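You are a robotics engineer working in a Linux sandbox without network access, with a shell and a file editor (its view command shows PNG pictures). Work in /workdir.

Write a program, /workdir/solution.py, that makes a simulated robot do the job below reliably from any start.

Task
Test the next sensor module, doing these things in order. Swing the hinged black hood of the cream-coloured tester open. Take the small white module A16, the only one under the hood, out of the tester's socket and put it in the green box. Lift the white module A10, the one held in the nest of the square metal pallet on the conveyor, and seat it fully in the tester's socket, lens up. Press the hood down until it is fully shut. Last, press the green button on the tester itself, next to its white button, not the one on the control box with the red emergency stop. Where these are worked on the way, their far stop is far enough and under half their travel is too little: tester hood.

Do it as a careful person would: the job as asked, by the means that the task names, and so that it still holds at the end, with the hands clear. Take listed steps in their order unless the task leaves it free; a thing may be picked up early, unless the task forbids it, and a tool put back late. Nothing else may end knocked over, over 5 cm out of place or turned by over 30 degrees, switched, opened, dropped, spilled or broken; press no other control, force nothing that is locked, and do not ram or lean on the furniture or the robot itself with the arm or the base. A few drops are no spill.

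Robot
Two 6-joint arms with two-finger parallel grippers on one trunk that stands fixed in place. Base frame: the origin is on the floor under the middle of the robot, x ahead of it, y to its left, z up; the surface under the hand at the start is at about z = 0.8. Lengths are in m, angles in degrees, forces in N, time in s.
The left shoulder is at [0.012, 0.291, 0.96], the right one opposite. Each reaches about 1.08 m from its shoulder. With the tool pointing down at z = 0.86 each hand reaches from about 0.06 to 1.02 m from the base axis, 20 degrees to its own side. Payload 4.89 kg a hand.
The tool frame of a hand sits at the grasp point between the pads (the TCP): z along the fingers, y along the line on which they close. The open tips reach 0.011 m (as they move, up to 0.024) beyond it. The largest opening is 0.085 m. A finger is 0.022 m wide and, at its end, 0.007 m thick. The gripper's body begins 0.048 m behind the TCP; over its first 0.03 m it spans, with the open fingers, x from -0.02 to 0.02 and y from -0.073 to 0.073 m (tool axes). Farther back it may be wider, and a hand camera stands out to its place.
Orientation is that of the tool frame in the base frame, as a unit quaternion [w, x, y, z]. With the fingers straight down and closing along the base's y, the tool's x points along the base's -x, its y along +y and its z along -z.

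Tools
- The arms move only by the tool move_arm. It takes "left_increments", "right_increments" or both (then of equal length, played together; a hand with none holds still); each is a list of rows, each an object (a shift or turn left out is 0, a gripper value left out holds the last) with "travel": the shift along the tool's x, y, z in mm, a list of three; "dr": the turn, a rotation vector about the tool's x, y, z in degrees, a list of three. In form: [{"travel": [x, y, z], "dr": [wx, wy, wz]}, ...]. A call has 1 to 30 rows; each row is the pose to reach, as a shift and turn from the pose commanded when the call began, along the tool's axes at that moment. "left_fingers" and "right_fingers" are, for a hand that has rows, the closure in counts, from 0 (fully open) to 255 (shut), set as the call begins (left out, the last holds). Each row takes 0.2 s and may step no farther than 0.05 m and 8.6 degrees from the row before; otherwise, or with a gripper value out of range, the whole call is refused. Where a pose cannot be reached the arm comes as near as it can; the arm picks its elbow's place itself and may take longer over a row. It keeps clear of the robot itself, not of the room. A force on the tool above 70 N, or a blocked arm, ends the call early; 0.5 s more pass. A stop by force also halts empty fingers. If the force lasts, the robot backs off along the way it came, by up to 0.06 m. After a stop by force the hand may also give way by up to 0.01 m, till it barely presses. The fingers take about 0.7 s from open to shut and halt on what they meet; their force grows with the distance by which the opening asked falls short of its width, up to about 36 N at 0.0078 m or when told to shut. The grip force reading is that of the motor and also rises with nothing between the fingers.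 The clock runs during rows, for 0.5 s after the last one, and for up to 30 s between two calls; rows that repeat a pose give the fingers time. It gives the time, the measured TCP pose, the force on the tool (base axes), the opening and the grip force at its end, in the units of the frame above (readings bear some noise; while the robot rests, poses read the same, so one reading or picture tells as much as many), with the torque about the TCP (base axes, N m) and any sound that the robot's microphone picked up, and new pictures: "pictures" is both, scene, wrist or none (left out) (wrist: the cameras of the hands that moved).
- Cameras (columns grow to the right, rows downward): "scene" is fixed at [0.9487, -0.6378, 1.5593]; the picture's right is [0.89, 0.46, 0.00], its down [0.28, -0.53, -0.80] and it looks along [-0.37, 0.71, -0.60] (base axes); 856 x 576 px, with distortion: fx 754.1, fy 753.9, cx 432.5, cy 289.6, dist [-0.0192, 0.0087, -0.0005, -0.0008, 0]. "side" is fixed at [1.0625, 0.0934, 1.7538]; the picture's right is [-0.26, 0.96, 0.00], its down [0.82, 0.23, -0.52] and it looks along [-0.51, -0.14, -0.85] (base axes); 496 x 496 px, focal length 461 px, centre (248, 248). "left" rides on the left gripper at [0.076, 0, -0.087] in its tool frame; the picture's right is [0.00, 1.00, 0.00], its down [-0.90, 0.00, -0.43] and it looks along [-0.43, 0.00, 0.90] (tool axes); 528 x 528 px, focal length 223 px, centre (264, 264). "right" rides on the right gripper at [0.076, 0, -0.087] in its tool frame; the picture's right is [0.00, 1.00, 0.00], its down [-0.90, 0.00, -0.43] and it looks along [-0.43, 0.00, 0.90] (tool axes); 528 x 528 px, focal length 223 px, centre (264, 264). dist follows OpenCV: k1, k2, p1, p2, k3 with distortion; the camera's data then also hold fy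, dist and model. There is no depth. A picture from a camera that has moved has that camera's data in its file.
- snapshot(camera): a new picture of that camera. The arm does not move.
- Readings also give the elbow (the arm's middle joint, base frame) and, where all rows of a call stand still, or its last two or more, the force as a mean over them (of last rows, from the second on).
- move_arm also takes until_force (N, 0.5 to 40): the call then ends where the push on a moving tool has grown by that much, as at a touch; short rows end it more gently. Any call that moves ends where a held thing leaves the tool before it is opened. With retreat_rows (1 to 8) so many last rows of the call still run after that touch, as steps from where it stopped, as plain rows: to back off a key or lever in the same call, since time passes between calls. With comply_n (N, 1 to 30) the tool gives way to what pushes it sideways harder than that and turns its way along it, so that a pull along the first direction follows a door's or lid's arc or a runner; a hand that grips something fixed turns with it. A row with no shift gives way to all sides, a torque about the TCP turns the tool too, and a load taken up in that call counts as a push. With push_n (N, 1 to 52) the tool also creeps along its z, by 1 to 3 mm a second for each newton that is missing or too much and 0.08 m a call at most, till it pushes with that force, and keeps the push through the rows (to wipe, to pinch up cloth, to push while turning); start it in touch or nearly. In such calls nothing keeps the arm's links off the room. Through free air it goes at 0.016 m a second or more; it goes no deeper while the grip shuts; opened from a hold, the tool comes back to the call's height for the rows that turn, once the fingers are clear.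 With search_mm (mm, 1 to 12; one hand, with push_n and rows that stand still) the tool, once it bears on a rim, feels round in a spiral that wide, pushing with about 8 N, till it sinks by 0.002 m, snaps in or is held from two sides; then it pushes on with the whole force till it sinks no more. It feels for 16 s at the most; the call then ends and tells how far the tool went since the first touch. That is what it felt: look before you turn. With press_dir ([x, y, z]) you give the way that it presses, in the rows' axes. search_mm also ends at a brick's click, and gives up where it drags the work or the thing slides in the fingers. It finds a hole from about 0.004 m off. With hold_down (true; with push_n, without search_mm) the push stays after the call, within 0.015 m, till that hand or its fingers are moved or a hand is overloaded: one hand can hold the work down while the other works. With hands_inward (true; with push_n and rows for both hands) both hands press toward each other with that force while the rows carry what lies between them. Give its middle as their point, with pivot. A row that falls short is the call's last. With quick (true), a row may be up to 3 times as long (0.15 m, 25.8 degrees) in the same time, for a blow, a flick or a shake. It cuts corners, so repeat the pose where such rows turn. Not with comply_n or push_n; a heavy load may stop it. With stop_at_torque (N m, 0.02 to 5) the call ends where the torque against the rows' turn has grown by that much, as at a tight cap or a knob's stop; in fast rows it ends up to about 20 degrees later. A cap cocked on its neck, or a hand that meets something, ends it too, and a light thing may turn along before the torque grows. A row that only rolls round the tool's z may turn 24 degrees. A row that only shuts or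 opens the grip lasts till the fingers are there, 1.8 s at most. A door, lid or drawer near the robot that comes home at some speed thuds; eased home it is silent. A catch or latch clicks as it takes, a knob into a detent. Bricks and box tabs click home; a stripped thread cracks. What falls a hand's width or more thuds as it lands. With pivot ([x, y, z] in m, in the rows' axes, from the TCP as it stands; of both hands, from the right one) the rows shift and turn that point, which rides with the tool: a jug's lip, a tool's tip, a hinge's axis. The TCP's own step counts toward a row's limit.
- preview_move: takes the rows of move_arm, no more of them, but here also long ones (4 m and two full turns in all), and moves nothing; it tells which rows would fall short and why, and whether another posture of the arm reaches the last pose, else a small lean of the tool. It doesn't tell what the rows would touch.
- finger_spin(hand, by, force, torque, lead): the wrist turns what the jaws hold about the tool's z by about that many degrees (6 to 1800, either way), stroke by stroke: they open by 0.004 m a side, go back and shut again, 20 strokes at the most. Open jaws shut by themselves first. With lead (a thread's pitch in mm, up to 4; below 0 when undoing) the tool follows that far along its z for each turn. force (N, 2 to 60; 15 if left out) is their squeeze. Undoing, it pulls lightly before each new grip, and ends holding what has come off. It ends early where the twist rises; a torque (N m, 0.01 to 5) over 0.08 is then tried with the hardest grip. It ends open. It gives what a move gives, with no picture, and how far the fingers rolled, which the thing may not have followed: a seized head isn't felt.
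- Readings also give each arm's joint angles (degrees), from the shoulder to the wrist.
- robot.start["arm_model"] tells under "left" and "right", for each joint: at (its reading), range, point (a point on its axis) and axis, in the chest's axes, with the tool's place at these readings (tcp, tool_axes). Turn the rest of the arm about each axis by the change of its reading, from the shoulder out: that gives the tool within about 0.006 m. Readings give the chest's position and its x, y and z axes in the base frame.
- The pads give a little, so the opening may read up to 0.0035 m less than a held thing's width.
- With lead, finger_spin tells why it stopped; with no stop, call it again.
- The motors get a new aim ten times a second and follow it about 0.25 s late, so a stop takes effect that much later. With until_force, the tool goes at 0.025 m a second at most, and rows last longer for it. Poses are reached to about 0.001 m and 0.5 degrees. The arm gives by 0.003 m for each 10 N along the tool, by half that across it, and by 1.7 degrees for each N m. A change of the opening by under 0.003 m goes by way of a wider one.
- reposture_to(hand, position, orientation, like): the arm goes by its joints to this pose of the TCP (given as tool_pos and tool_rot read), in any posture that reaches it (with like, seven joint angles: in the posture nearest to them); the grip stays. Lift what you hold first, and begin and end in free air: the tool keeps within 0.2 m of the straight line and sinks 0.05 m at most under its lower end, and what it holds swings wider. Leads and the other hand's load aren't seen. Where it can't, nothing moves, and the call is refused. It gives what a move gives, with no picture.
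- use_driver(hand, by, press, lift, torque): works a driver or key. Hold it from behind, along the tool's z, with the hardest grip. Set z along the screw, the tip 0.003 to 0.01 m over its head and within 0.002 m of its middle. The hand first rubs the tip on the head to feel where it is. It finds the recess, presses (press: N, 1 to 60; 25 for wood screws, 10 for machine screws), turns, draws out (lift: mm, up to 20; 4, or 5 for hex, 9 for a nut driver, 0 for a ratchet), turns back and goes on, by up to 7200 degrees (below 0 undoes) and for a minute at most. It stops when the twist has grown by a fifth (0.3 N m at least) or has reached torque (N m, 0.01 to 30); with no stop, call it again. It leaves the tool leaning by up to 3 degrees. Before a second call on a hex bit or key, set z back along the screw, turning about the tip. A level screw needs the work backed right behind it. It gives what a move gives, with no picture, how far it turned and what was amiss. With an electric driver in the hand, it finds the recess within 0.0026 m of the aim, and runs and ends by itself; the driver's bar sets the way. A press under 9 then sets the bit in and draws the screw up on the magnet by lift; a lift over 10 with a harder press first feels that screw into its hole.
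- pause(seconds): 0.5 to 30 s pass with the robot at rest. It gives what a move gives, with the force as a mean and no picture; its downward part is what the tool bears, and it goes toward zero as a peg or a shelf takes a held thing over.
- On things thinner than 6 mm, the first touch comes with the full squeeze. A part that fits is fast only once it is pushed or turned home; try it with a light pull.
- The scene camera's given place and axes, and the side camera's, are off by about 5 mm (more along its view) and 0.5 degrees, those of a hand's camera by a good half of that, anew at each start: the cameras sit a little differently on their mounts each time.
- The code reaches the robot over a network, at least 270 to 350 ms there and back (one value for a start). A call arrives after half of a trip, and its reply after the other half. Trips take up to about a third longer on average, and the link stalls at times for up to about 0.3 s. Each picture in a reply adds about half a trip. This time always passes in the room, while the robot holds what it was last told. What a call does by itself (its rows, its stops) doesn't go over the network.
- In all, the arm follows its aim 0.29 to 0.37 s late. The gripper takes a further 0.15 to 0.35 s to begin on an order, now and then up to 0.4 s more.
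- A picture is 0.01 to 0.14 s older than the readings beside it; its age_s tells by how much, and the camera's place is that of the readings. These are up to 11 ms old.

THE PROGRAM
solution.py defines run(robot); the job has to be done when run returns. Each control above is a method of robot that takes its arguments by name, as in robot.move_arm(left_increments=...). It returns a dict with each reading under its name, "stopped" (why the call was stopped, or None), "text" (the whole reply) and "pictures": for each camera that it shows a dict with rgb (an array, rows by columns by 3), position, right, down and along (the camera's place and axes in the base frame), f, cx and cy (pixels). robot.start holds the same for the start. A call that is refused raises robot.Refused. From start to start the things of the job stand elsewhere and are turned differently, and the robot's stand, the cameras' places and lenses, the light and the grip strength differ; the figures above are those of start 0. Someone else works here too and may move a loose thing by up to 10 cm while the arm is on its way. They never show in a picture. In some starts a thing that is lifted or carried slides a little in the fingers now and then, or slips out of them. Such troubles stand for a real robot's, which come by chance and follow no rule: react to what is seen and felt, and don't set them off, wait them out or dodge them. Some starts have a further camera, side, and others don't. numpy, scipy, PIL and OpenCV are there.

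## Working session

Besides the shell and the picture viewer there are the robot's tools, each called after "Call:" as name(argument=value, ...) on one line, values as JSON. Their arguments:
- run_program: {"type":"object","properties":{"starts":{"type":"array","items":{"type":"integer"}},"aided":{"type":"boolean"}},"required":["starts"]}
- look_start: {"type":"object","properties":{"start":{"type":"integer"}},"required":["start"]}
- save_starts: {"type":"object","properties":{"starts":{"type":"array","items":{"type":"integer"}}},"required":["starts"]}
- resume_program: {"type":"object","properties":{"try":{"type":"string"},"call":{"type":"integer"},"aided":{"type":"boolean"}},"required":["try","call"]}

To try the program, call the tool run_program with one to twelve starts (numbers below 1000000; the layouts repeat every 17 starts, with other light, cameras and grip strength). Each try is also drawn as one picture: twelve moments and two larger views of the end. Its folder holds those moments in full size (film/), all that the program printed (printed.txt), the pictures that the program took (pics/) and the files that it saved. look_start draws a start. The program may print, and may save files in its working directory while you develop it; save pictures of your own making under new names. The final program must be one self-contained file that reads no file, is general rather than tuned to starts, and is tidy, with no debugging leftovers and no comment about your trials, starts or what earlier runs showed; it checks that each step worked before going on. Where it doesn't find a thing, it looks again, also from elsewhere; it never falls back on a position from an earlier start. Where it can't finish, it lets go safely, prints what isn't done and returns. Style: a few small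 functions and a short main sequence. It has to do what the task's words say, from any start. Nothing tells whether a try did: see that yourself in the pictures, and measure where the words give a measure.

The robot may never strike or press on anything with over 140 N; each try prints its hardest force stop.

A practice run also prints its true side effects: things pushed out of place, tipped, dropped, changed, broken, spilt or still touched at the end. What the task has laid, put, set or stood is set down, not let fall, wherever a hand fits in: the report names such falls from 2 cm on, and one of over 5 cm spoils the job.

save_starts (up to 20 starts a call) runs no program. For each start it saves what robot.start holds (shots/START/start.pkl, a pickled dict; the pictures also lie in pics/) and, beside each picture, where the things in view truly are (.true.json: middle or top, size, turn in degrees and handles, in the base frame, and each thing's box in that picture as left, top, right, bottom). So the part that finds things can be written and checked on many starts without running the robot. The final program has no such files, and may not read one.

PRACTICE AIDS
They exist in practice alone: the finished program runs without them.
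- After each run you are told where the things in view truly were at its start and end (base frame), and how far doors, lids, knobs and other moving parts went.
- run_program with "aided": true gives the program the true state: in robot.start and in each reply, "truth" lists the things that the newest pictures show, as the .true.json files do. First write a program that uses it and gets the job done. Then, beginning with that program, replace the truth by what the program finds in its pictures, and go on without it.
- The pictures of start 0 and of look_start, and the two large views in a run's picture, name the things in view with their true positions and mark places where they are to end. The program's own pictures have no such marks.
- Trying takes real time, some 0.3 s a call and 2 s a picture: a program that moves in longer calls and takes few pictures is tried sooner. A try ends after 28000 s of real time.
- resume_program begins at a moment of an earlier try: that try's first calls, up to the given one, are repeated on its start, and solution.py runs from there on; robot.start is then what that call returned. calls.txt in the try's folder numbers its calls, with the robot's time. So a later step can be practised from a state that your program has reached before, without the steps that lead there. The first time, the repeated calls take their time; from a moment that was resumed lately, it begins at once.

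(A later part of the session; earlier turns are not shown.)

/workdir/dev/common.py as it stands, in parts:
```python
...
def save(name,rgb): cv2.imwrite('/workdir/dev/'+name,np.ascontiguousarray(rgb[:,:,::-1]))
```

Call:
resume_program(try="021_start48", call=59, aided=true)

```text
start 48: the program ran to its end; ended at 194 s after 12 calls; force stops 0; side effects: none; picture: runs/022_start48/film.png
truly, at the start (base frame, m): tester hood middle [0.618, -0.055, 0.868], turned to -0.0 degrees (shut 0.0, open 105.0); green pass box middle [0.376, 0.084, 0.817], turned -136.0 degrees; sensor module middle [0.839, 0.318, 0.963], turned -90.0 degrees; tester socket top [0.622, -0.055, 0.844], turned -90.0 degrees; test button middle [0.492, -0.105, 0.843], slid to -0.0 (shut 0.0, open 0.003); emergency stop button middle [0.51, -0.322, 0.881], slid to 0.0 (shut 0.0, open 0.007); nest switch middle [0.545, -0.2, 0.861], turned to 0.0 degrees (shut 0.0, open 90.0); main switch middle [0.6, -0.322, 0.862], turned to 90.0 degrees (shut 0.0, open 90.0); feed button middle [0.494, -0.255, 0.855], slid to -0.0 (shut 0.0, open 0.003); return button middle [0.494, -0.202, 0.855], slid to -0.0 (shut 0.0, open 0.003); store button middle [0.492, -0.072, 0.843], slid to -0.0 (shut 0.0, open 0.003); sensor module middle [0.517, 0.181, 0.819], turned -89.0 degrees; sensor module middle [0.518, 0.127, 0.819], turned -89.0 degrees; trim dial middle [0.5, -0.018, 0.849], turned to 0.0 degrees (shut -90.0, open 90.0); sensor module middle [0.571, 0.183, 0.819], turned -89.0 degrees; black module tray middle [0.545, 0.128, 0.807], turned -89.0 degrees
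truly, at the end (base frame, m): tester hood middle [0.696, -0.055, 0.879], turned to 105.0 degrees (shut 0.0, open 105.0); sensor module middle [0.338, 0.094, 0.818], turned -52.0 degrees; green pass box middle [0.376, 0.084, 0.817], turned -136.0 degrees; sensor module middle [0.839, 0.318, 0.963], turned -90.0 degrees; tester socket top [0.622, -0.055, 0.844], turned -90.0 degrees; test button middle [0.492, -0.105, 0.843], slid to -0.0 (shut 0.0, open 0.003); trim dial middle [0.5, -0.018, 0.849], turned to 0.0 degrees (shut -90.0, open 90.0); sensor module middle [0.519, 0.073, 0.819], turned -89.0 degrees; store button middle [0.492, -0.072, 0.843], slid to -0.0 (shut 0.0, open 0.003); sensor module middle [0.518, 0.127, 0.819], turned -89.0 degrees; sensor module middle [0.517, 0.181, 0.819], turned -89.0 degrees; black module tray middle [0.545, 0.128, 0.807], turned -89.0 degrees; sensor module middle [0.571, 0.183, 0.819], turned -89.0 degrees; return button middle [0.494, -0.202, 0.855], slid to -0.0 (shut 0.0, open 0.003); nest switch middle [0.545, -0.2, 0.861], turned to 0.0 degrees (shut 0.0, open 90.0); feed button middle [0.494, -0.255, 0.855], slid to -0.0 (shut 0.0, open 0.003)
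truly, parts that move: tester hood turns from 0 (shut) to 105 (open) degrees: -0 at the start, -0 to 105 on the way, 105 at the end; test button slides from 0 (shut) to 3 (open) mm: -0 at the start, -0 to -0 on the way, -0 at the end; emergency stop button slides from 0 (shut) to 7 (open) mm: 0 at the start, 0 to 0 on the way, 0 at the end; nest switch turns from 0 (shut) to 90 (open) degrees: 0 at the start, 0 to 0 on the way, 0 at the end; main switch turns from 0 (shut) to 90 (open) degrees: 90 at the start, 90 to 90 on the way, 90 at the end; feed button slides from 0 (shut) to 3 (open) mm: -0 at the start, -0 to -0 on the way, -0 at the end; return button slides from 0 (shut) to 3 (open) mm: -0 at the start, -0 to -0 on the way, -0 at the end; store button slides from 0 (shut) to 3 (open) mm: -0 at the start, -0 to -0 on the way, -0 at the end
[0.3368 0.091  0.8176] yaw 38.7 tilt 2.5 head 39 score 0.56
```

```bash
cd /workdir/dev; cat vis.py main6.py > ../solution.py; cd ..; python -c "import ast,sys; ast.parse(open('solution.py').read()); import solution; print('ok')"; grep -n "truth\|open(\|dbg\|imwrite\|pickle" solution.py; awk 'length>120' solution.py | wc -l; cp solution.py dev/final_v1.py
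```

```text
ok
0
```

Call:
run_program(starts=[100,101,102,103,104,105,106,107,108,109])

```text
start 100: the program ran to its end; ended at 311 s after 130 calls; force stops 0; side effects: none; picture: runs/023_start100/film.png
truly, at the start (base frame, m): tester hood middle [0.618, -0.055, 0.868], turned to -0.0 degrees (shut 0.0, open 105.0); green pass box middle [0.346, 0.009, 0.817], turned -99.0 degrees; sensor module middle [0.839, 0.318, 0.963], turned -90.0 degrees; tester socket top [0.622, -0.055, 0.844], turned -90.0 degrees; test button middle [0.492, -0.105, 0.843], slid to -0.0 (shut 0.0, open 0.003); emergency stop button middle [0.51, -0.322, 0.881], slid to 0.0 (shut 0.0, open 0.007); main switch middle [0.6, -0.322, 0.862], turned to 90.0 degrees (shut 0.0, open 90.0); nest switch middle [0.545, -0.2, 0.861], turned to 0.0 degrees (shut 0.0, open 90.0); feed button middle [0.494, -0.255, 0.855], slid to -0.0 (shut 0.0, open 0.003); return button middle [0.494, -0.202, 0.855], slid to -0.0 (shut 0.0, open 0.003); trim dial middle [0.5, -0.018, 0.849], turned to 0.0 degrees (shut -90.0, open 90.0); sensor module middle [0.518, 0.127, 0.819], turned -89.0 degrees; store button middle [0.492, -0.072, 0.843], slid to -0.0 (shut 0.0, open 0.003); sensor module middle [0.519, 0.073, 0.819], turned -89.0 degrees; sensor module middle [0.517, 0.181, 0.819], turned -89.0 degrees; black module tray middle [0.545, 0.128, 0.807], turned -89.0 degrees
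truly, at the end (base frame, m): tester hood middle [0.618, -0.055, 0.868], turned to -0.0 degrees (shut 0.0, open 105.0); sensor module middle [0.35, 0.007, 0.818], turned -90.0 degrees; green pass box middle [0.346, 0.009, 0.817], turned -99.0 degrees; sensor module middle [0.623, -0.054, 0.858], turned -90.0 degrees; tester socket top [0.622, -0.055, 0.844], turned -90.0 degrees; test button middle [0.492, -0.105, 0.843], slid to -0.0 (shut 0.0, open 0.003); emergency stop button middle [0.51, -0.322, 0.881], slid to 0.0 (shut 0.0, open 0.007); feed button middle [0.494, -0.255, 0.855], slid to -0.0 (shut 0.0, open 0.003); main switch middle [0.6, -0.322, 0.862], turned to 90.0 degrees (shut 0.0, open 90.0); return button middle [0.494, -0.202, 0.855], slid to -0.0 (shut 0.0, open 0.003); nest switch middle [0.545, -0.2, 0.861], turned to 0.0 degrees (shut 0.0, open 90.0); sensor module middle [0.517, 0.181, 0.819], turned -89.0 degrees; sensor module middle [0.518, 0.127, 0.819], turned -89.0 degrees; red reject box middle [0.534, -0.525, 0.817], turned -93.0 degrees; sensor module middle [0.571, 0.183, 0.819], turned -89.0 degrees; black module tray middle [0.545, 0.128, 0.807], turned -89.0 degrees
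truly, parts that move: tester hood turns from 0 (shut) to 105 (open) degrees: -0 at the start, -0 to 105 on the way, -0 at the end; test button slides from 0 (shut) to 3 (open) mm: -0 at the start, -0 to 2.8 on the way, -0 at the end; emergency stop button slides from 0 (shut) to 7 (open) mm: 0 at the start, 0 to 0 on the way, 0 at the end; main switch turns from 0 (shut) to 90 (open) degrees: 90 at the start, 90 to 90 on the way, 90 at the end; nest switch turns from 0 (shut) to 90 (open) degrees: 0 at the start, 0 to 0 on the way, 0 at the end; feed button slides from 0 (shut) to 3 (open) mm: -0 at the start, -0 to -0 on the way, -0 at the end; return button slides from 0 (shut) to 3 (open) mm: -0 at the start, -0 to -0 on the way, -0 at the end; trim dial turns from -90 (shut) to 90 (open) degrees: 0 at the start, 0 to 0 on the way, 0 at the end
The job is done.

start 101: the program ran to its end; ended at 278 s after 113 calls; force stops 0; side effects: none; picture: runs/023_start101/film.png
truly, at the start (base frame, m): tester hood middle [0.618, -0.055, 0.868], turned to -0.0 degrees (shut 0.0, open 105.0); green pass box middle [0.345, -0.067, 0.817], turned 67.0 degrees; sensor module middle [0.839, 0.318, 0.963], turned -90.0 degrees; tester socket top [0.622, -0.055, 0.844], turned -90.0 degrees; test button middle [0.492, -0.105, 0.843], slid to -0.0 (shut 0.0, open 0.003); emergency stop button middle [0.51, -0.322, 0.881], slid to 0.0 (shut 0.0, open 0.007); nest switch middle [0.545, -0.2, 0.861], turned to 0.0 degrees (shut 0.0, open 90.0); feed button middle [0.494, -0.255, 0.855], slid to -0.0 (shut 0.0, open 0.003); return button middle [0.494, -0.202, 0.855], slid to -0.0 (shut 0.0, open 0.003); main switch middle [0.6, -0.322, 0.862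], turned to 90.0 degrees (shut 0.0, open 90.0); store button middle [0.492, -0.072, 0.843], slid to -0.0 (shut 0.0, open 0.003); trim dial middle [0.5, -0.018, 0.849], turned to 0.0 degrees (shut -90.0, open 90.0); sensor module middle [0.518, 0.127, 0.819], turned -89.0 degrees; sensor module middle [0.519, 0.073, 0.819], turned -89.0 degrees; sensor module middle [0.517, 0.181, 0.819], turned -89.0 degrees; black module tray middle [0.545, 0.128, 0.807], turned -89.0 degrees
truly, at the end (base frame, m): tester hood middle [0.618, -0.055, 0.868], turned to -0.0 degrees (shut 0.0, open 105.0); sensor module middle [0.344, -0.069, 0.818], turned -90.0 degrees; green pass box middle [0.345, -0.067, 0.817], turned 67.0 degrees; sensor module middle [0.622, -0.054, 0.858], turned -90.0 degrees; tester socket top [0.622, -0.055, 0.844], turned -90.0 degrees; test button middle [0.492, -0.105, 0.843], slid to -0.0 (shut 0.0, open 0.003); emergency stop button middle [0.51, -0.322, 0.881], slid to 0.0 (shut 0.0, open 0.007); feed button middle [0.494, -0.255, 0.855], slid to -0.0 (shut 0.0, open 0.003); main switch middle [0.6, -0.322, 0.862], turned to 90.0 degrees (shut 0.0, open 90.0); return button middle [0.494, -0.202, 0.855], slid to -0.0 (shut 0.0, open 0.003); nest switch middle [0.545, -0.2, 0.861], turned to 0.0 degrees (shut 0.0, open 90.0); sensor module middle [0.517, 0.181, 0.819], turned -89.0 degrees; sensor module middle [0.518, 0.127, 0.819], turned -89.0 degrees; red reject box middle [0.534, -0.525, 0.817], turned -93.0 degrees; sensor module middle [0.571, 0.183, 0.819], turned -89.0 degrees; black module tray middle [0.545, 0.128, 0.807], turned -89.0 degrees
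truly, parts that move: tester hood turns from 0 (shut) to 105 (open) degrees: -0 at the start, -0 to 105 on the way, -0 at the end; test button slides from 0 (shut) to 3 (open) mm: -0 at the start, -0 to 2.8 on the way, -0 at the end; emergency stop button slides from 0 (shut) to 7 (open) mm: 0 at the start, 0 to 0 on the way, 0 at the end; nest switch turns from 0 (shut) to 90 (open) degrees: 0 at the start, 0 to 0 on the way, 0 at the end; feed button slides from 0 (shut) to 3 (open) mm: -0 at the start, -0 to -0 on the way, -0 at the end; return button slides from 0 (shut) to 3 (open) mm: -0 at the start, -0 to -0 on the way, -0 at the end; main switch turns from 0 (shut) to 90 (open) degrees: 90 at the start, 90 to 90 on the way, 90 at the end; store button slides from 0 (shut) to 3 (open) mm: -0 at the start, -0 to -0 on the way, -0 at the end
The job is done.

start 102: the program ran to its end; ended at 269 s after 109 calls; force stops 0; side effects: none; picture: runs/023_start102/film.png
truly, at the start (base frame, m): tester hood middle [0.668, -0.105, 0.868], turned to -0.0 degrees (shut 0.0, open 105.0); green pass box middle [0.39, -0.015, 0.817], turned -10.0 degrees; sensor module middle [0.889, 0.268, 0.963], turned -90.0 degrees; tester socket top [0.672, -0.105, 0.844], turned -90.0 degrees; test button middle [0.542, -0.155, 0.843], slid to -0.0 (shut 0.0, open 0.003); emergency stop button middle [0.56, -0.372, 0.881], slid to 0.0 (shut 0.0, open 0.007); feed button middle [0.544, -0.305, 0.855], slid to -0.0 (shut 0.0, open 0.003); return button middle [0.544, -0.252, 0.855], slid to -0.0 (shut 0.0, open 0.003); nest switch middle [0.595, -0.25, 0.861], turned to 0.0 degrees (shut 0.0, open 90.0); sensor module middle [0.567, 0.131, 0.819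], turned -88.0 degrees; sensor module middle [0.568, 0.077, 0.819], turned -88.0 degrees; main switch middle [0.65, -0.372, 0.862], turned to 90.0 degrees (shut 0.0, open 90.0); sensor module middle [0.569, 0.023, 0.819], turned -88.0 degrees; trim dial middle [0.55, -0.068, 0.849], turned to 0.0 degrees (shut -90.0, open 90.0); sensor module middle [0.621, 0.133, 0.819], turned -88.0 degrees; black module tray middle [0.595, 0.078, 0.807], turned -88.0 degrees
truly, at the end (base frame, m): tester hood middle [0.668, -0.105, 0.868], turned to -0.0 degrees (shut 0.0, open 105.0); sensor module middle [0.391, -0.014, 0.818], turned -90.0 degrees; green pass box middle [0.39, -0.015, 0.817], turned -10.0 degrees; sensor module middle [0.672, -0.105, 0.858], turned -90.0 degrees; tester socket top [0.672, -0.105, 0.844], turned -90.0 degrees; test button middle [0.542, -0.155, 0.843], slid to -0.0 (shut 0.0, open 0.003); emergency stop button middle [0.56, -0.372, 0.881], slid to 0.0 (shut 0.0, open 0.007); feed button middle [0.544, -0.305, 0.855], slid to -0.0 (shut 0.0, open 0.003); main switch middle [0.65, -0.372, 0.862], turned to 90.0 degrees (shut 0.0, open 90.0); return button middle [0.544, -0.252, 0.855], slid to -0.0 (shut 0.0, open 0.003); nest switch middle [0.595, -0.25, 0.861], turned to 0.0 degrees (shut 0.0, open 90.0); sensor module middle [0.567, 0.131, 0.819], turned -88.0 degrees; sensor module middle [0.568, 0.077, 0.819], turned -88.0 degrees; sensor module middle [0.621, 0.133, 0.819], turned -88.0 degrees; red reject box middle [0.584, -0.575, 0.817], turned -93.0 degrees; black module tray middle [0.595, 0.078, 0.807], turned -88.0 degrees
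truly, parts that move: tester hood turns from 0 (shut) to 105 (open) degrees: -0 at the start, -0 to 105 on the way, -0 at the end; test button slides from 0 (shut) to 3 (open) mm: -0 at the start, -0 to 2.8 on the way, -0 at the end; emergency stop button slides from 0 (shut) to 7 (open) mm: 0 at the start, 0 to 0 on the way, 0 at the end; feed button slides from 0 (shut) to 3 (open) mm: -0 at the start, -0 to -0 on the way, -0 at the end; return button slides from 0 (shut) to 3 (open) mm: -0 at the start, -0 to -0 on the way, -0 at the end; nest switch turns from 0 (shut) to 90 (open) degrees: 0 at the start, 0 to 0 on the way, 0 at the end; main switch turns from 0 (shut) to 90 (open) degrees: 90 at the start, 90 to 90 on the way, 90 at the end; trim dial turns from -90 (shut) to 90 (open) degrees: 0 at the start, 0 to 0 on the way, 0 at the end
The job is done.

start 103: the program ran to its end; ended at 269 s after 110 calls; force stops 0; side effects: none; picture: runs/023_start103/film.png
truly, at the start (base frame, m): tester hood middle [0.618, -0.055, 0.868], turned to -0.0 degrees (shut 0.0, open 105.0); green pass box middle [0.295, -0.025, 0.817], turned -168.0 degrees; sensor module middle [0.839, 0.318, 0.963], turned -90.0 degrees; tester socket top [0.622, -0.055, 0.844], turned -90.0 degrees; test button middle [0.492, -0.105, 0.843], slid to -0.0 (shut 0.0, open 0.003); emergency stop button middle [0.51, -0.322, 0.881], slid to 0.0 (shut 0.0, open 0.007); nest switch middle [0.545, -0.2, 0.861], turned to 0.0 degrees (shut 0.0, open 90.0); feed button middle [0.494, -0.255, 0.855], slid to -0.0 (shut 0.0, open 0.003); return button middle [0.494, -0.202, 0.855], slid to -0.0 (shut 0.0, open 0.003); sensor module middle [0.517, 0.181, 0.819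], turned -89.0 degrees; sensor module middle [0.518, 0.127, 0.819], turned -89.0 degrees; sensor module middle [0.519, 0.073, 0.819], turned -89.0 degrees; main switch middle [0.6, -0.322, 0.862], turned to 90.0 degrees (shut 0.0, open 90.0); trim dial middle [0.5, -0.018, 0.849], turned to 0.0 degrees (shut -90.0, open 90.0); sensor module middle [0.571, 0.183, 0.819], turned -89.0 degrees; black module tray middle [0.545, 0.128, 0.807], turned -89.0 degrees
truly, at the end (base frame, m): tester hood middle [0.618, -0.055, 0.868], turned to -0.0 degrees (shut 0.0, open 105.0); sensor module middle [0.295, -0.025, 0.818], turned -90.0 degrees; green pass box middle [0.295, -0.025, 0.817], turned -168.0 degrees; sensor module middle [0.622, -0.054, 0.858], turned -90.0 degrees; tester socket top [0.622, -0.055, 0.844], turned -90.0 degrees; test button middle [0.492, -0.105, 0.843], slid to -0.0 (shut 0.0, open 0.003); emergency stop button middle [0.51, -0.322, 0.881], slid to 0.0 (shut 0.0, open 0.007); feed button middle [0.494, -0.255, 0.855], slid to -0.0 (shut 0.0, open 0.003); main switch middle [0.6, -0.322, 0.862], turned to 90.0 degrees (shut 0.0, open 90.0); return button middle [0.494, -0.202, 0.855], slid to -0.0 (shut 0.0, open 0.003); nest switch middle [0.545, -0.2, 0.861], turned to 0.0 degrees (shut 0.0, open 90.0); sensor module middle [0.517, 0.181, 0.819], turned -89.0 degrees; sensor module middle [0.518, 0.127, 0.819], turned -89.0 degrees; sensor module middle [0.571, 0.183, 0.819], turned -89.0 degrees; red reject box middle [0.534, -0.525, 0.817], turned -93.0 degrees; black module tray middle [0.545, 0.128, 0.807], turned -89.0 degrees
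truly, parts that move: tester hood turns from 0 (shut) to 105 (open) degrees: -0 at the start, -0 to 105 on the way, -0 at the end; test button slides from 0 (shut) to 3 (open) mm: -0 at the start, -0 to 2.8 on the way, -0 at the end; emergency stop button slides from 0 (shut) to 7 (open) mm: 0 at the start, 0 to 0 on the way, 0 at the end; nest switch turns from 0 (shut) to 90 (open) degrees: 0 at the start, 0 to 0 on the way, 0 at the end; feed button slides from 0 (shut) to 3 (open) mm: -0 at the start, -0 to -0 on the way, -0 at the end; return button slides from 0 (shut) to 3 (open) mm: -0 at the start, -0 to -0 on the way, -0 at the end; main switch turns from 0 (shut) to 90 (open) degrees: 90 at the start, 90 to 90 on the way, 90 at the end; trim dial turns from -90 (shut) to 90 (open) degrees: 0 at the start, 0 to 0 on the way, 0 at the end
The job is done.

start 104: the program ran to its end; ended at 263 s after 106 calls; force stops 0; side effects: none; picture: runs/023_start104/film.png
truly, at the start (base frame, m): tester hood middle [0.618, -0.055, 0.868], turned to -0.0 degrees (shut 0.0, open 105.0); green pass box middle [0.234, 0.016, 0.817], turned -20.0 degrees; sensor module middle [0.839, 0.318, 0.963], turned -90.0 degrees; tester socket top [0.622, -0.055, 0.844], turned -90.0 degrees; test button middle [0.492, -0.105, 0.843], slid to -0.0 (shut 0.0, open 0.003); nest switch middle [0.545, -0.2, 0.861], turned to 0.0 degrees (shut 0.0, open 90.0); emergency stop button middle [0.51, -0.322, 0.881], slid to 0.0 (shut 0.0, open 0.007); return button middle [0.494, -0.202, 0.855], slid to -0.0 (shut 0.0, open 0.003); feed button middle [0.494, -0.255, 0.855], slid to -0.0 (shut 0.0, open 0.003); main switch middle [0.6, -0.322, 0.862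], turned to 90.0 degrees (shut 0.0, open 90.0); store button middle [0.492, -0.072, 0.843], slid to -0.0 (shut 0.0, open 0.003); trim dial middle [0.5, -0.018, 0.849], turned to 0.0 degrees (shut -90.0, open 90.0); sensor module middle [0.517, 0.181, 0.819], turned -89.0 degrees; sensor module middle [0.518, 0.127, 0.819], turned -89.0 degrees; sensor module middle [0.571, 0.183, 0.819], turned -89.0 degrees; sensor module middle [0.519, 0.073, 0.819], turned -89.0 degrees
truly, at the end (base frame, m): tester hood middle [0.618, -0.055, 0.868], turned to -0.0 degrees (shut 0.0, open 105.0); sensor module middle [0.234, 0.017, 0.818], turned -90.0 degrees; green pass box middle [0.234, 0.016, 0.817], turned -20.0 degrees; sensor module middle [0.622, -0.054, 0.858], turned -90.0 degrees; tester socket top [0.622, -0.055, 0.844], turned -90.0 degrees; test button middle [0.492, -0.105, 0.843], slid to -0.0 (shut 0.0, open 0.003); emergency stop button middle [0.51, -0.322, 0.881], slid to 0.0 (shut 0.0, open 0.007); feed button middle [0.494, -0.255, 0.855], slid to -0.0 (shut 0.0, open 0.003); main switch middle [0.6, -0.322, 0.862], turned to 90.0 degrees (shut 0.0, open 90.0); return button middle [0.494, -0.202, 0.855], slid to -0.0 (shut 0.0, open 0.003); nest switch middle [0.545, -0.2, 0.861], turned to 0.0 degrees (shut 0.0, open 90.0); sensor module middle [0.517, 0.181, 0.819], turned -89.0 degrees; sensor module middle [0.518, 0.127, 0.819], turned -89.0 degrees; sensor module middle [0.571, 0.183, 0.819], turned -89.0 degrees; red reject box middle [0.534, -0.525, 0.817], turned -93.0 degrees; black module tray middle [0.545, 0.128, 0.807], turned -89.0 degrees
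truly, parts that move: tester hood turns from 0 (shut) to 105 (open) degrees: -0 at the start, -0 to 105 on the way, -0 at the end; test button slides from 0 (shut) to 3 (open) mm: -0 at the start, -0 to 2.8 on the way, -0 at the end; nest switch turns from 0 (shut) to 90 (open) degrees: 0 at the start, 0 to 0 on the way, 0 at the end; emergency stop button slides from 0 (shut) to 7 (open) mm: 0 at the start, 0 to 0 on the way, 0 at the end; return button slides from 0 (shut) to 3 (open) mm: -0 at the start, -0 to -0 on the way, -0 at the end; feed button slides from 0 (shut) to 3 (open) mm: -0 at the start, -0 to -0 on the way, -0 at the end; main switch turns from 0 (shut) to 90 (open) degrees: 90 at the start, 90 to 90 on the way, 90 at the end; store button slides from 0 (shut) to 3 (open) mm: -0 at the start, -0 to -0 on the way, -0 at the end
The job is done.

start 105: the program ran to its end; ended at 316 s after 130 calls; force stops 0; side effects: none; picture: runs/023_start105/film.png
truly, at the start (base frame, m): tester hood middle [0.618, -0.005, 0.868], turned to -0.0 degrees (shut 0.0, open 105.0); green pass box middle [0.28, 0.079, 0.817], turned -143.0 degrees; sensor module middle [0.839, 0.368, 0.963], turned -90.0 degrees; tester socket top [0.622, -0.005, 0.844], turned -90.0 degrees; test button middle [0.492, -0.055, 0.843], slid to -0.0 (shut 0.0, open 0.003); emergency stop button middle [0.51, -0.272, 0.881], slid to 0.0 (shut 0.0, open 0.007); nest switch middle [0.545, -0.15, 0.861], turned to 0.0 degrees (shut 0.0, open 90.0); return button middle [0.494, -0.152, 0.855], slid to -0.0 (shut 0.0, open 0.003); feed button middle [0.494, -0.205, 0.855], slid to -0.0 (shut 0.0, open 0.003); main switch middle [0.6, -0.272, 0.862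], turned to 90.0 degrees (shut 0.0, open 90.0); store button middle [0.492, -0.022, 0.843], slid to -0.0 (shut 0.0, open 0.003); trim dial middle [0.5, 0.032, 0.849], turned to 0.0 degrees (shut -90.0, open 90.0); sensor module middle [0.517, 0.231, 0.819], turned -88.0 degrees; sensor module middle [0.518, 0.177, 0.819], turned -88.0 degrees; sensor module middle [0.519, 0.123, 0.819], turned -88.0 degrees; sensor module middle [0.571, 0.233, 0.819], turned -88.0 degrees
truly, at the end (base frame, m): tester hood middle [0.618, -0.005, 0.868], turned to -0.0 degrees (shut 0.0, open 105.0); sensor module middle [0.28, 0.078, 0.818], turned -90.0 degrees; green pass box middle [0.28, 0.079, 0.817], turned -143.0 degrees; sensor module middle [0.623, -0.004, 0.858], turned -90.0 degrees; tester socket top [0.622, -0.005, 0.844], turned -90.0 degrees; test button middle [0.492, -0.055, 0.843], slid to -0.0 (shut 0.0, open 0.003); emergency stop button middle [0.51, -0.272, 0.881], slid to 0.0 (shut 0.0, open 0.007); feed button middle [0.494, -0.205, 0.855], slid to -0.0 (shut 0.0, open 0.003); main switch middle [0.6, -0.272, 0.862], turned to 90.0 degrees (shut 0.0, open 90.0); return button middle [0.494, -0.152, 0.855], slid to -0.0 (shut 0.0, open 0.003); nest switch middle [0.545, -0.15, 0.861], turned to 0.0 degrees (shut 0.0, open 90.0); sensor module middle [0.517, 0.231, 0.819], turned -88.0 degrees; sensor module middle [0.518, 0.177, 0.819], turned -88.0 degrees; sensor module middle [0.571, 0.233, 0.819], turned -88.0 degrees; red reject box middle [0.534, -0.475, 0.817], turned -93.0 degrees; black module tray middle [0.545, 0.178, 0.807], turned -88.0 degrees
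truly, parts that move: tester hood turns from 0 (shut) to 105 (open) degrees: -0 at the start, -0 to 105 on the way, -0 at the end; test button slides from 0 (shut) to 3 (open) mm: -0 at the start, -0 to 2.8 on the way, -0 at the end; emergency stop button slides from 0 (shut) to 7 (open) mm: 0 at the start, 0 to 0 on the way, 0 at the end; nest switch turns from 0 (shut) to 90 (open) degrees: 0 at the start, 0 to 0 on the way, 0 at the end; return button slides from 0 (shut) to 3 (open) mm: -0 at the start, -0 to -0 on the way, -0 at the end; feed button slides from 0 (shut) to 3 (open) mm: -0 at the start, -0 to -0 on the way, -0 at the end; main switch turns from 0 (shut) to 90 (open) degrees: 90 at the start, 90 to 90 on the way, 90 at the end; store button slides from 0 (shut) to 3 (open) mm: -0 at the start, -0 to -0 on the way, -0 at the end
The job is done.

start 106: the program ran to its end; ended at 306 s after 127 calls; force stops 0; side effects: none; picture: runs/023_start106/film.png
truly, at the start (base frame, m): tester hood middle [0.668, -0.105, 0.868], turned to -0.0 degrees (shut 0.0, open 105.0); green pass box middle [0.294, -0.023, 0.817], turned -51.0 degrees; sensor module middle [0.889, 0.268, 0.963], turned -90.0 degrees; tester socket top [0.672, -0.105, 0.844], turned -90.0 degrees; test button middle [0.542, -0.155, 0.843], slid to -0.0 (shut 0.0, open 0.003); nest switch middle [0.595, -0.25, 0.861], turned to 0.0 degrees (shut 0.0, open 90.0); emergency stop button middle [0.56, -0.372, 0.881], slid to 0.0 (shut 0.0, open 0.007); return button middle [0.544, -0.252, 0.855], slid to -0.0 (shut 0.0, open 0.003); feed button middle [0.544, -0.305, 0.855], slid to -0.0 (shut 0.0, open 0.003); main switch middle [0.65, -0.372, 0.862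], turned to 90.0 degrees (shut 0.0, open 90.0); sensor module middle [0.567, 0.131, 0.819], turned -89.0 degrees; store button middle [0.542, -0.122, 0.843], slid to -0.0 (shut 0.0, open 0.003); sensor module middle [0.568, 0.077, 0.819], turned -89.0 degrees; sensor module middle [0.621, 0.133, 0.819], turned -89.0 degrees; trim dial middle [0.55, -0.068, 0.849], turned to 0.0 degrees (shut -90.0, open 90.0); black module tray middle [0.595, 0.078, 0.807], turned -89.0 degrees
truly, at the end (base frame, m): tester hood middle [0.668, -0.105, 0.868], turned to -0.0 degrees (shut 0.0, open 105.0); sensor module middle [0.294, -0.021, 0.818], turned -90.0 degrees; green pass box middle [0.294, -0.023, 0.817], turned -51.0 degrees; sensor module middle [0.671, -0.106, 0.858], turned -89.0 degrees; tester socket top [0.672, -0.105, 0.844], turned -90.0 degrees; test button middle [0.542, -0.155, 0.843], slid to -0.0 (shut 0.0, open 0.003); emergency stop button middle [0.56, -0.372, 0.881], slid to 0.0 (shut 0.0, open 0.007); feed button middle [0.544, -0.305, 0.855], slid to -0.0 (shut 0.0, open 0.003); main switch middle [0.65, -0.372, 0.862], turned to 90.0 degrees (shut 0.0, open 90.0); return button middle [0.544, -0.252, 0.855], slid to -0.0 (shut 0.0, open 0.003); nest switch middle [0.595, -0.25, 0.861], turned to 0.0 degrees (shut 0.0, open 90.0); sensor module middle [0.567, 0.131, 0.819], turned -89.0 degrees; sensor module middle [0.568, 0.077, 0.819], turned -89.0 degrees; sensor module middle [0.621, 0.133, 0.819], turned -89.0 degrees; red reject box middle [0.584, -0.575, 0.817], turned -93.0 degrees; black module tray middle [0.595, 0.078, 0.807], turned -89.0 degrees
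truly, parts that move: tester hood turns from 0 (shut) to 105 (open) degrees: -0 at the start, -0 to 105 on the way, -0 at the end; test button slides from 0 (shut) to 3 (open) mm: -0 at the start, -0 to 2.6 on the way, -0 at the end; nest switch turns from 0 (shut) to 90 (open) degrees: 0 at the start, 0 to 0 on the way, 0 at the end; emergency stop button slides from 0 (shut) to 7 (open) mm: 0 at the start, 0 to 0 on the way, 0 at the end; return button slides from 0 (shut) to 3 (open) mm: -0 at the start, -0 to -0 on the way, -0 at the end; feed button slides from 0 (shut) to 3 (open) mm: -0 at the start, -0 to -0 on the way, -0 at the end; main switch turns from 0 (shut) to 90 (open) degrees: 90 at the start, 90 to 90 on the way, 90 at the end; store button slides from 0 (shut) to 3 (open) mm: -0 at the start, -0 to -0 on the way, -0 at the end
The job is done.

start 107: the program ran to its end; ended at 270 s after 106 calls; force stops 0; side effects: none; picture: runs/023_start107/film.png
truly, at the start (base frame, m): tester hood middle [0.668, -0.005, 0.868], turned to -0.0 degrees (shut 0.0, open 105.0); green pass box middle [0.326, -0.032, 0.817], turned 139.0 degrees; sensor module middle [0.889, 0.368, 0.963], turned -90.0 degrees; tester socket top [0.672, -0.005, 0.844], turned -90.0 degrees; test button middle [0.542, -0.055, 0.843], slid to -0.0 (shut 0.0, open 0.003); emergency stop button middle [0.56, -0.272, 0.881], slid to 0.0 (shut 0.0, open 0.007); nest switch middle [0.595, -0.15, 0.861], turned to 0.0 degrees (shut 0.0, open 90.0); main switch middle [0.65, -0.272, 0.862], turned to 90.0 degrees (shut 0.0, open 90.0); feed button middle [0.544, -0.205, 0.855], slid to -0.0 (shut 0.0, open 0.003); return button middle [0.544, -0.152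, 0.855], slid to -0.0 (shut 0.0, open 0.003); sensor module middle [0.567, 0.231, 0.819], turned -89.0 degrees; sensor module middle [0.568, 0.177, 0.819], turned -89.0 degrees; sensor module middle [0.621, 0.233, 0.819], turned -89.0 degrees; sensor module middle [0.569, 0.123, 0.819], turned -89.0 degrees; black module tray middle [0.595, 0.178, 0.807], turned -89.0 degrees; trim dial middle [0.55, 0.032, 0.849], turned to 0.0 degrees (shut -90.0, open 90.0)
truly, at the end (base frame, m): tester hood middle [0.668, -0.005, 0.868], turned to -0.0 degrees (shut 0.0, open 105.0); sensor module middle [0.328, -0.032, 0.818], turned -90.0 degrees; green pass box middle [0.326, -0.032, 0.817], turned 139.0 degrees; sensor module middle [0.672, -0.004, 0.858], turned -90.0 degrees; tester socket top [0.672, -0.005, 0.844], turned -90.0 degrees; test button middle [0.542, -0.055, 0.843], slid to -0.0 (shut 0.0, open 0.003); emergency stop button middle [0.56, -0.272, 0.881], slid to 0.0 (shut 0.0, open 0.007); feed button middle [0.544, -0.205, 0.855], slid to -0.0 (shut 0.0, open 0.003); main switch middle [0.65, -0.272, 0.862], turned to 90.0 degrees (shut 0.0, open 90.0); return button middle [0.544, -0.152, 0.855], slid to -0.0 (shut 0.0, open 0.003); nest switch middle [0.595, -0.15, 0.861], turned to 0.0 degrees (shut 0.0, open 90.0); sensor module middle [0.567, 0.231, 0.819], turned -89.0 degrees; sensor module middle [0.568, 0.177, 0.819], turned -89.0 degrees; sensor module middle [0.621, 0.233, 0.819], turned -89.0 degrees; red reject box middle [0.584, -0.475, 0.817], turned -93.0 degrees; black module tray middle [0.595, 0.178, 0.807], turned -89.0 degrees
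truly, parts that move: tester hood turns from 0 (shut) to 105 (open) degrees: -0 at the start, -0 to 105 on the way, -0 at the end; test button slides from 0 (shut) to 3 (open) mm: -0 at the start, -0 to 2.7 on the way, -0 at the end; emergency stop button slides from 0 (shut) to 7 (open) mm: 0 at the start, 0 to 0 on the way, 0 at the end; nest switch turns from 0 (shut) to 90 (open) degrees: 0 at the start, 0 to 0 on the way, 0 at the end; main switch turns from 0 (shut) to 90 (open) degrees: 90 at the start, 90 to 90 on the way, 90 at the end; feed button slides from 0 (shut) to 3 (open) mm: -0 at the start, -0 to -0 on the way, -0 at the end; return button slides from 0 (shut) to 3 (open) mm: -0 at the start, -0 to -0 on the way, -0 at the end; trim dial turns from -90 (shut) to 90 (open) degrees: 0 at the start, 0 to 0 on the way, 0 at the end
The job is done.

start 108: the program ran to its end; ended at 312 s after 128 calls; force stops 0; side effects: none; picture: runs/023_start108/film.png
truly, at the start (base frame, m): tester hood middle [0.668, -0.105, 0.868], turned to -0.0 degrees (shut 0.0, open 105.0); green pass box middle [0.349, -0.093, 0.817], turned 64.0 degrees; sensor module middle [0.889, 0.268, 0.963], turned -90.0 degrees; tester socket top [0.672, -0.105, 0.844], turned -90.0 degrees; test button middle [0.542, -0.155, 0.843], slid to -0.0 (shut 0.0, open 0.003); sensor module middle [0.567, 0.131, 0.819], turned -89.0 degrees; sensor module middle [0.568, 0.077, 0.819], turned -89.0 degrees; emergency stop button middle [0.56, -0.372, 0.881], slid to 0.0 (shut 0.0, open 0.007); return button middle [0.544, -0.252, 0.855], slid to -0.0 (shut 0.0, open 0.003); feed button middle [0.544, -0.305, 0.855], slid to -0.0 (shut 0.0, open 0.003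); nest switch middle [0.595, -0.25, 0.861], turned to 0.0 degrees (shut 0.0, open 90.0); sensor module middle [0.569, 0.023, 0.819], turned -89.0 degrees; trim dial middle [0.55, -0.068, 0.849], turned to 0.0 degrees (shut -90.0, open 90.0); black module tray middle [0.595, 0.078, 0.807], turned -89.0 degrees; sensor module middle [0.621, 0.133, 0.819], turned -89.0 degrees; store button middle [0.542, -0.122, 0.843], slid to -0.0 (shut 0.0, open 0.003)
truly, at the end (base frame, m): tester hood middle [0.668, -0.105, 0.868], turned to -0.0 degrees (shut 0.0, open 105.0); sensor module middle [0.348, -0.094, 0.818], turned -90.0 degrees; green pass box middle [0.349, -0.093, 0.817], turned 64.0 degrees; sensor module middle [0.673, -0.105, 0.858], turned -90.0 degrees; tester socket top [0.672, -0.105, 0.844], turned -90.0 degrees; test button middle [0.542, -0.155, 0.843], slid to -0.0 (shut 0.0, open 0.003); emergency stop button middle [0.56, -0.372, 0.881], slid to 0.0 (shut 0.0, open 0.007); feed button middle [0.544, -0.305, 0.855], slid to -0.0 (shut 0.0, open 0.003); main switch middle [0.65, -0.372, 0.862], turned to 90.0 degrees (shut 0.0, open 90.0); return button middle [0.544, -0.252, 0.855], slid to -0.0 (shut 0.0, open 0.003); nest switch middle [0.595, -0.25, 0.861], turned to 0.0 degrees (shut 0.0, open 90.0); sensor module middle [0.567, 0.131, 0.819], turned -89.0 degrees; sensor module middle [0.568, 0.077, 0.819], turned -89.0 degrees; sensor module middle [0.621, 0.133, 0.819], turned -89.0 degrees; red reject box middle [0.584, -0.575, 0.817], turned -93.0 degrees; black module tray middle [0.595, 0.078, 0.807], turned -89.0 degrees
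truly, parts that move: tester hood turns from 0 (shut) to 105 (open) degrees: -0 at the start, -0 to 105 on the way, -0 at the end; test button slides from 0 (shut) to 3 (open) mm: -0 at the start, -0 to 2.5 on the way, -0 at the end; emergency stop button slides from 0 (shut) to 7 (open) mm: 0 at the start, 0 to 0 on the way, 0 at the end; return button slides from 0 (shut) to 3 (open) mm: -0 at the start, -0 to -0 on the way, -0 at the end; feed button slides from 0 (shut) to 3 (open) mm: -0 at the start, -0 to -0 on the way, -0 at the end; nest switch turns from 0 (shut) to 90 (open) degrees: 0 at the start, 0 to 0 on the way, 0 at the end; trim dial turns from -90 (shut) to 90 (open) degrees: 0 at the start, 0 to 0 on the way, 0 at the end; store button slides from 0 (shut) to 3 (open) mm: -0 at the start, -0 to -0 on the way, -0 at the end
The job is done.

start 109: the program ran to its end; ended at 271 s after 109 calls; force stops 0; side effects: none; picture: runs/023_start109/film.png
truly, at the start (base frame, m): tester hood middle [0.618, -0.005, 0.868], turned to -0.0 degrees (shut 0.0, open 105.0); green pass box middle [0.273, 0.058, 0.817], turned -109.0 degrees; sensor module middle [0.839, 0.368, 0.963], turned -90.0 degrees; tester socket top [0.622, -0.005, 0.844], turned -90.0 degrees; test button middle [0.492, -0.055, 0.843], slid to -0.0 (shut 0.0, open 0.003); nest switch middle [0.545, -0.15, 0.861], turned to 0.0 degrees (shut 0.0, open 90.0); emergency stop button middle [0.51, -0.272, 0.881], slid to 0.0 (shut 0.0, open 0.007); return button middle [0.494, -0.152, 0.855], slid to -0.0 (shut 0.0, open 0.003); feed button middle [0.494, -0.205, 0.855], slid to -0.0 (shut 0.0, open 0.003); main switch middle [0.6, -0.272, 0.862],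 turned to 90.0 degrees (shut 0.0, open 90.0); store button middle [0.492, -0.022, 0.843], slid to -0.0 (shut 0.0, open 0.003); sensor module middle [0.517, 0.231, 0.819], turned -88.0 degrees; sensor module middle [0.518, 0.177, 0.819], turned -88.0 degrees; trim dial middle [0.5, 0.032, 0.849], turned to 0.0 degrees (shut -90.0, open 90.0); sensor module middle [0.519, 0.123, 0.819], turned -88.0 degrees; sensor module middle [0.571, 0.233, 0.819], turned -88.0 degrees
truly, at the end (base frame, m): tester hood middle [0.618, -0.005, 0.868], turned to -0.0 degrees (shut 0.0, open 105.0); sensor module middle [0.275, 0.057, 0.818], turned -90.0 degrees; green pass box middle [0.273, 0.058, 0.817], turned -109.0 degrees; sensor module middle [0.621, -0.005, 0.858], turned -90.0 degrees; tester socket top [0.622, -0.005, 0.844], turned -90.0 degrees; test button middle [0.492, -0.055, 0.843], slid to -0.0 (shut 0.0, open 0.003); emergency stop button middle [0.51, -0.272, 0.881], slid to 0.0 (shut 0.0, open 0.007); feed button middle [0.494, -0.205, 0.855], slid to -0.0 (shut 0.0, open 0.003); main switch middle [0.6, -0.272, 0.862], turned to 90.0 degrees (shut 0.0, open 90.0); return button middle [0.494, -0.152, 0.855], slid to -0.0 (shut 0.0, open 0.003); nest switch middle [0.545, -0.15, 0.861], turned to 0.0 degrees (shut 0.0, open 90.0); sensor module middle [0.517, 0.231, 0.819], turned -88.0 degrees; sensor module middle [0.518, 0.177, 0.819], turned -88.0 degrees; sensor module middle [0.571, 0.233, 0.819], turned -88.0 degrees; red reject box middle [0.534, -0.475, 0.817], turned -93.0 degrees; black module tray middle [0.545, 0.178, 0.807], turned -88.0 degrees
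truly, parts that move: tester hood turns from 0 (shut) to 105 (open) degrees: -0 at the start, -0 to 105 on the way, -0 at the end; test button slides from 0 (shut) to 3 (open) mm: -0 at the start, -0 to 2.7 on the way, -0 at the end; nest switch turns from 0 (shut) to 90 (open) degrees: 0 at the start, 0 to 0 on the way, 0 at the end; emergency stop button slides from 0 (shut) to 7 (open) mm: 0 at the start, 0 to 0 on the way, 0 at the end; return button slides from 0 (shut) to 3 (open) mm: -0 at the start, -0 to -0 on the way, -0 at the end; feed button slides from 0 (shut) to 3 (open) mm: -0 at the start, -0 to -0 on the way, -0 at the end; main switch turns from 0 (shut) to 90 (open) degrees: 90 at the start, 90 to 90 on the way, 90 at the end; store button slides from 0 (shut) to 3 (open) mm: -0 at the start, -0 to -0 on the way, -0 at the end
The job is done.
```

```bash
cd /workdir; cat dev/t24.py; ls runs/023_start100; for s in 100 101 102 103 104 105 106 107 108 109; do echo "== $s"; grep -n -i "left the tool\|thud\|slip\|fell\|click" runs/023_start$s/calls.txt | cut -c1-220 | head; done; head -c 1500 runs/023_start100/calls.txt
```

```text
import re,glob,numpy as np
for f in sorted(glob.glob('/workdir/runs/0*/log.txt')):
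    L=open(f).read().split('\n'); tg=None; pg=None; S=None; n=0
    for i,l in enumerate(L):
        m=re.match(r't=([\d.]+) (\w) \[(.*?)\] err \[(.*?)\]',l)
        if 'SOCKET' in l or (S is None and "SHUT" in l and 'score 0.8' in l and '0.62  -0.05' not in l): pass
        if S is None:
            k=re.search(r"FIT \['SHUT_TESTER'\] \[(.*?)\]",l)
            if k: S=np.round((np.array(k[1].split(),float)-(0.022,-0.005,0))/0.05)*0.05+(0.022,-0.005,0); S[2]=0.844
        if m: t=float(m[1]); p=np.array(m[3].split(),float)+np.array(m[4].split(),float)/1000
        if l.startswith('< pick') or l.startswith('< close_on True'): tg,pg=t,p
        if m and 'left the tool' in l and tg:
            land=[]
            for l2 in L[i+1:]:
                if 'LOOK' in l2:
                    land=re.findall(r'\], \[([-\d., ]+)\], [-\d.]+, (\d+)\)',l2)
                    land=[(((np.array(a.split(','),float)-S)*1000).round().astype(int).tolist(),int(b)) for a,b in land]
                    land=[x for x in land if x[0]!=[217,373,119]]
                    if land: break
            print(f.split('/')[-2],m[2],'dt %.1f'%(t-tg),'from',((pg-S)*1000).round().astype(int),'stop',((p-S)*1000).round().astype(int),land)
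calls.txt
film
film.png
pics
printed.txt
solution.py
== 100
== 101
== 102
== 103
== 104
== 105
== 106
== 107
== 108
== 109
1 5.2 s move_arm
2 8.8 s move_arm
3 9.1 s snapshot
4 11.6 s snapshot
5 16.1 s move_arm
6 18.1 s move_arm
7 19.6 s move_arm
8 21.1 s move_arm
9 23.7 s move_arm
10 25.8 s move_arm
11 32.2 s move_arm
12 34.7 s move_arm
13 39.1 s move_arm
14 41.0 s move_arm
15 41.3 s snapshot
16 43.4 s snapshot
17 45.7 s move_arm
18 46.0 s snapshot
19 49.7 s move_arm
20 50.0 s snapshot
21 51.7 s move_arm
22 52.0 s snapshot
23 55.7 s move_arm
24 59.1 s move_arm
25 61.8 s move_arm
26 63.4 s move_arm
27 66.1 s move_arm
28 67.7 s move_arm
29 70.0 s move_arm
30 70.3 s snapshot
31 72.3 s move_arm
32 75.8 s move_arm
33 77.8 s move_arm
34 78.1 s snapshot
35 80.2 s move_arm
36 83.8 s move_arm
37 85.9 s move_arm
38 88.0 s move_arm
39 90.2 s move_arm
40 90.5 s snapshot
41 93.8 s move_arm
42 94.1 s snapshot
43 103.6 s move_arm
44 105.5 s move_arm
45 105.8 s snapshot
46 110.6 s move_arm
47 117.5 s move_arm
48 117.8 s snapshot
49 120.2 s move_arm
50 120.5 s snapshot
51 125.5 s move_arm
52 125.8 s snapshot
53 128.9 s move_arm
54 129.2 s snapshot
55 132.7 s move_arm
56 133.0 s snapshot
57 137.1 s move_arm
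58 137.4 s snapshot
59 141.3 s move_arm
60 141.6 s snapshot
61 145.6 s move_arm
62 145.9 s snapshot
63 149.2 s move_arm
64 152.0 s move_arm
65 153.5 s move_arm
66 156.3 s move_arm
67 157.8 s move_arm
68 159.3 s move_arm
69 161.7 s move_arm
70 162.0 s snapshot
71 164.0 s move_arm
72 170.5 s move_arm
73 170.8 s snapshot
74 174.5 s move_arm
75 174.8 s snapshot
76 178.8 s move_arm
77 180.7 s move_arm
78 182.9 s mov
```

View /workdir/runs/023_start100/film.png

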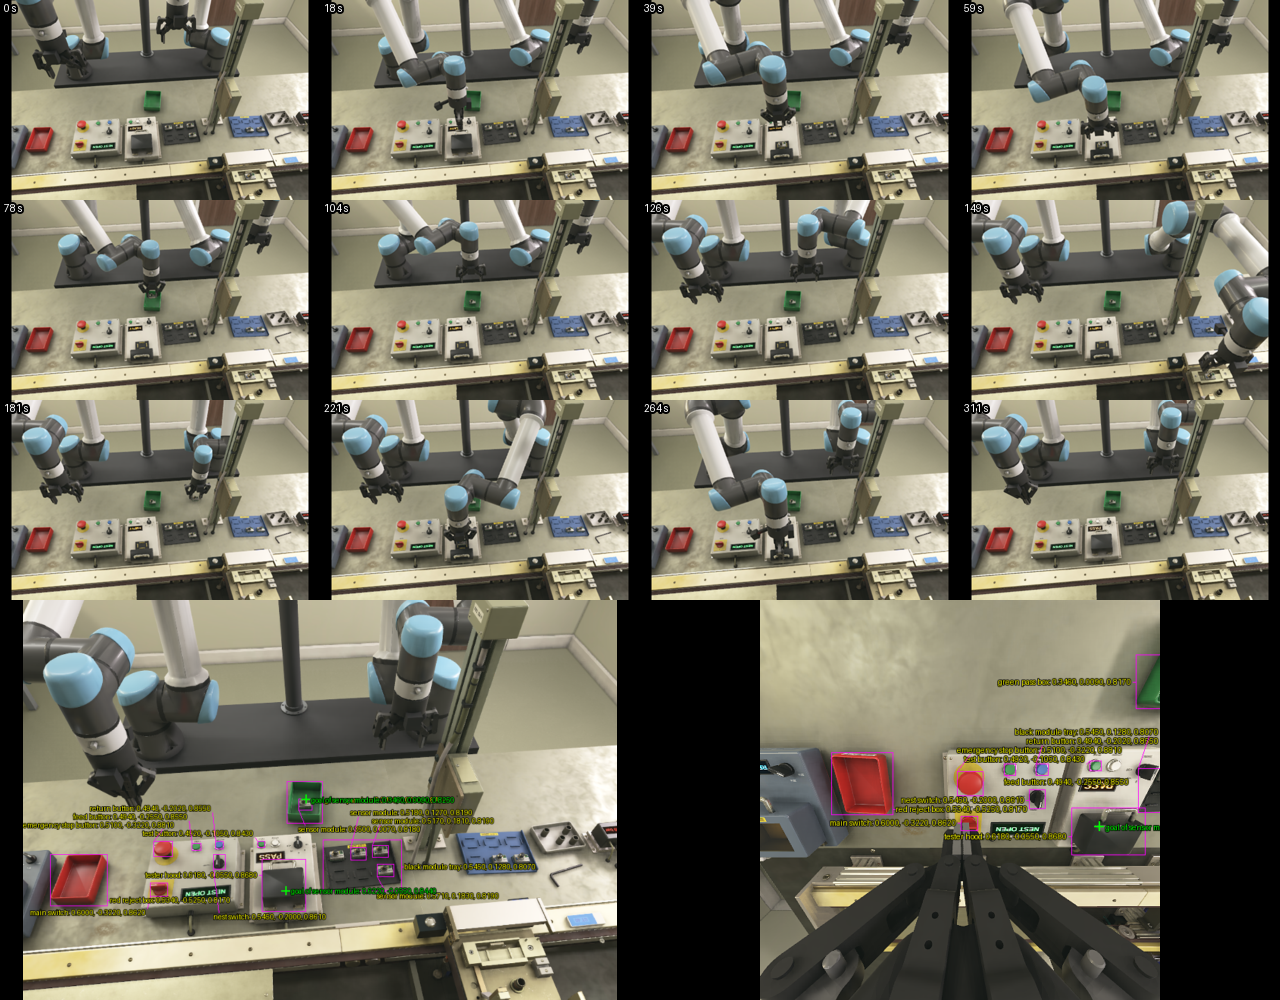

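```bash
cd /workdir; for s in 100 105 106 108 104; do echo "== $s"; ls runs/023_start$s/pics | grep png | tr '\n' ' '; echo; done
```

```text
== 100
000_left.png 000_right.png 000_scene.png 000_side.png 004_right.png 005_right.png 021_right.png 022_right.png 025_right.png 027_right.png 030_right.png 040_right.png 046_right.png 054_right.png 056_right.png 060_right.png 065_left.png 067_left.png 070_left.png 072_left.png 075_left.png 077_left.png 080_left.png 082_left.png 092_left.png 096_left.png 098_left.png 104_left.png 106_left.png 114_left.png 118_left.png 120_left.png 127_left.png 128_left.png 133_left.png 135_left.png 154_right.png 161_right.png 
== 105
000_left.png 000_right.png 000_scene.png 000_side.png 004_right.png 005_right.png 021_right.png 022_right.png 025_right.png 027_right.png 030_right.png 040_right.png 046_right.png 054_right.png 056_right.png 060_right.png 066_left.png 068_left.png 071_left.png 073_left.png 076_left.png 078_left.png 081_left.png 083_left.png 093_left.png 097_left.png 103_left.png 105_left.png 112_left.png 116_left.png 118_left.png 121_left.png 127_left.png 128_left.png 133_left.png 135_left.png 154_right.png 161_right.png 
== 106
000_left.png 000_right.png 000_scene.png 000_side.png 004_right.png 005_right.png 019_right.png 020_right.png 023_right.png 025_right.png 028_right.png 038_right.png 044_right.png 052_right.png 054_right.png 058_right.png 064_left.png 066_left.png 069_left.png 071_left.png 074_left.png 076_left.png 079_left.png 081_left.png 089_left.png 093_left.png 099_left.png 101_left.png 111_left.png 114_left.png 116_left.png 119_left.png 124_left.png 125_left.png 130_left.png 132_left.png 149_right.png 157_right.png 
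== 108
000_left.png 000_right.png 000_scene.png 000_side.png 004_right.png 005_right.png 018_right.png 019_right.png 022_right.png 024_right.png 027_right.png 039_right.png 044_right.png 052_right.png 054_right.png 058_right.png 063_left.png 065_left.png 068_left.png 070_left.png 073_left.png 075_left.png 078_left.png 080_left.png 089_left.png 093_left.png 099_left.png 101_left.png 110_left.png 113_left.png 115_left.png 118_left.png 123_left.png 124_left.png 129_left.png 131_left.png 150_right.png 158_right.png 
== 104
000_left.png 000_right.png 000_scene.png 000_side.png 004_right.png 005_right.png 018_right.png 019_right.png 022_right.png 024_right.png 027_right.png 036_right.png 042_right.png 050_right.png 052_right.png 056_right.png 062_left.png 064_left.png 067_left.png 069_left.png 072_left.png 074_left.png 077_left.png 079_left.png 087_left.png 091_left.png 093_left.png 096_left.png 101_left.png 102_left.png 107_left.png 110_left.png 127_right.png 134_right.png 
```

```bash
cd /workdir; cat > dev/sheet.py <<'E'
import sys,glob,os
from PIL import Image,ImageDraw
rows=[]
out=sys.argv[1]; first=int(sys.argv[2]); n=int(sys.argv[3])
W=176
runs=sys.argv[4:]
im=Image.new('RGB',(W*n,W*len(runs)))
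for r,run in enumerate(runs):
    fs=sorted(f for f in glob.glob(f'/workdir/runs/{run}/pics/*_left.png'))[1:][first:first+n]
    for c,f in enumerate(fs):
        p=Image.open(f).crop((114,110,414,410)).resize((W,W),Image.LANCZOS); ImageDraw.Draw(p).text((2,2),run[-3:]+' '+os.path.basename(f)[:3],fill='yellow'); im.paste(p,(c*W,r*W))
im.save(out)
E
python dev/sheet.py /tmp/s.png 8 8 023_start100 023_start105 023_start106 023_start108 023_start104
```

```text
(no output)
```

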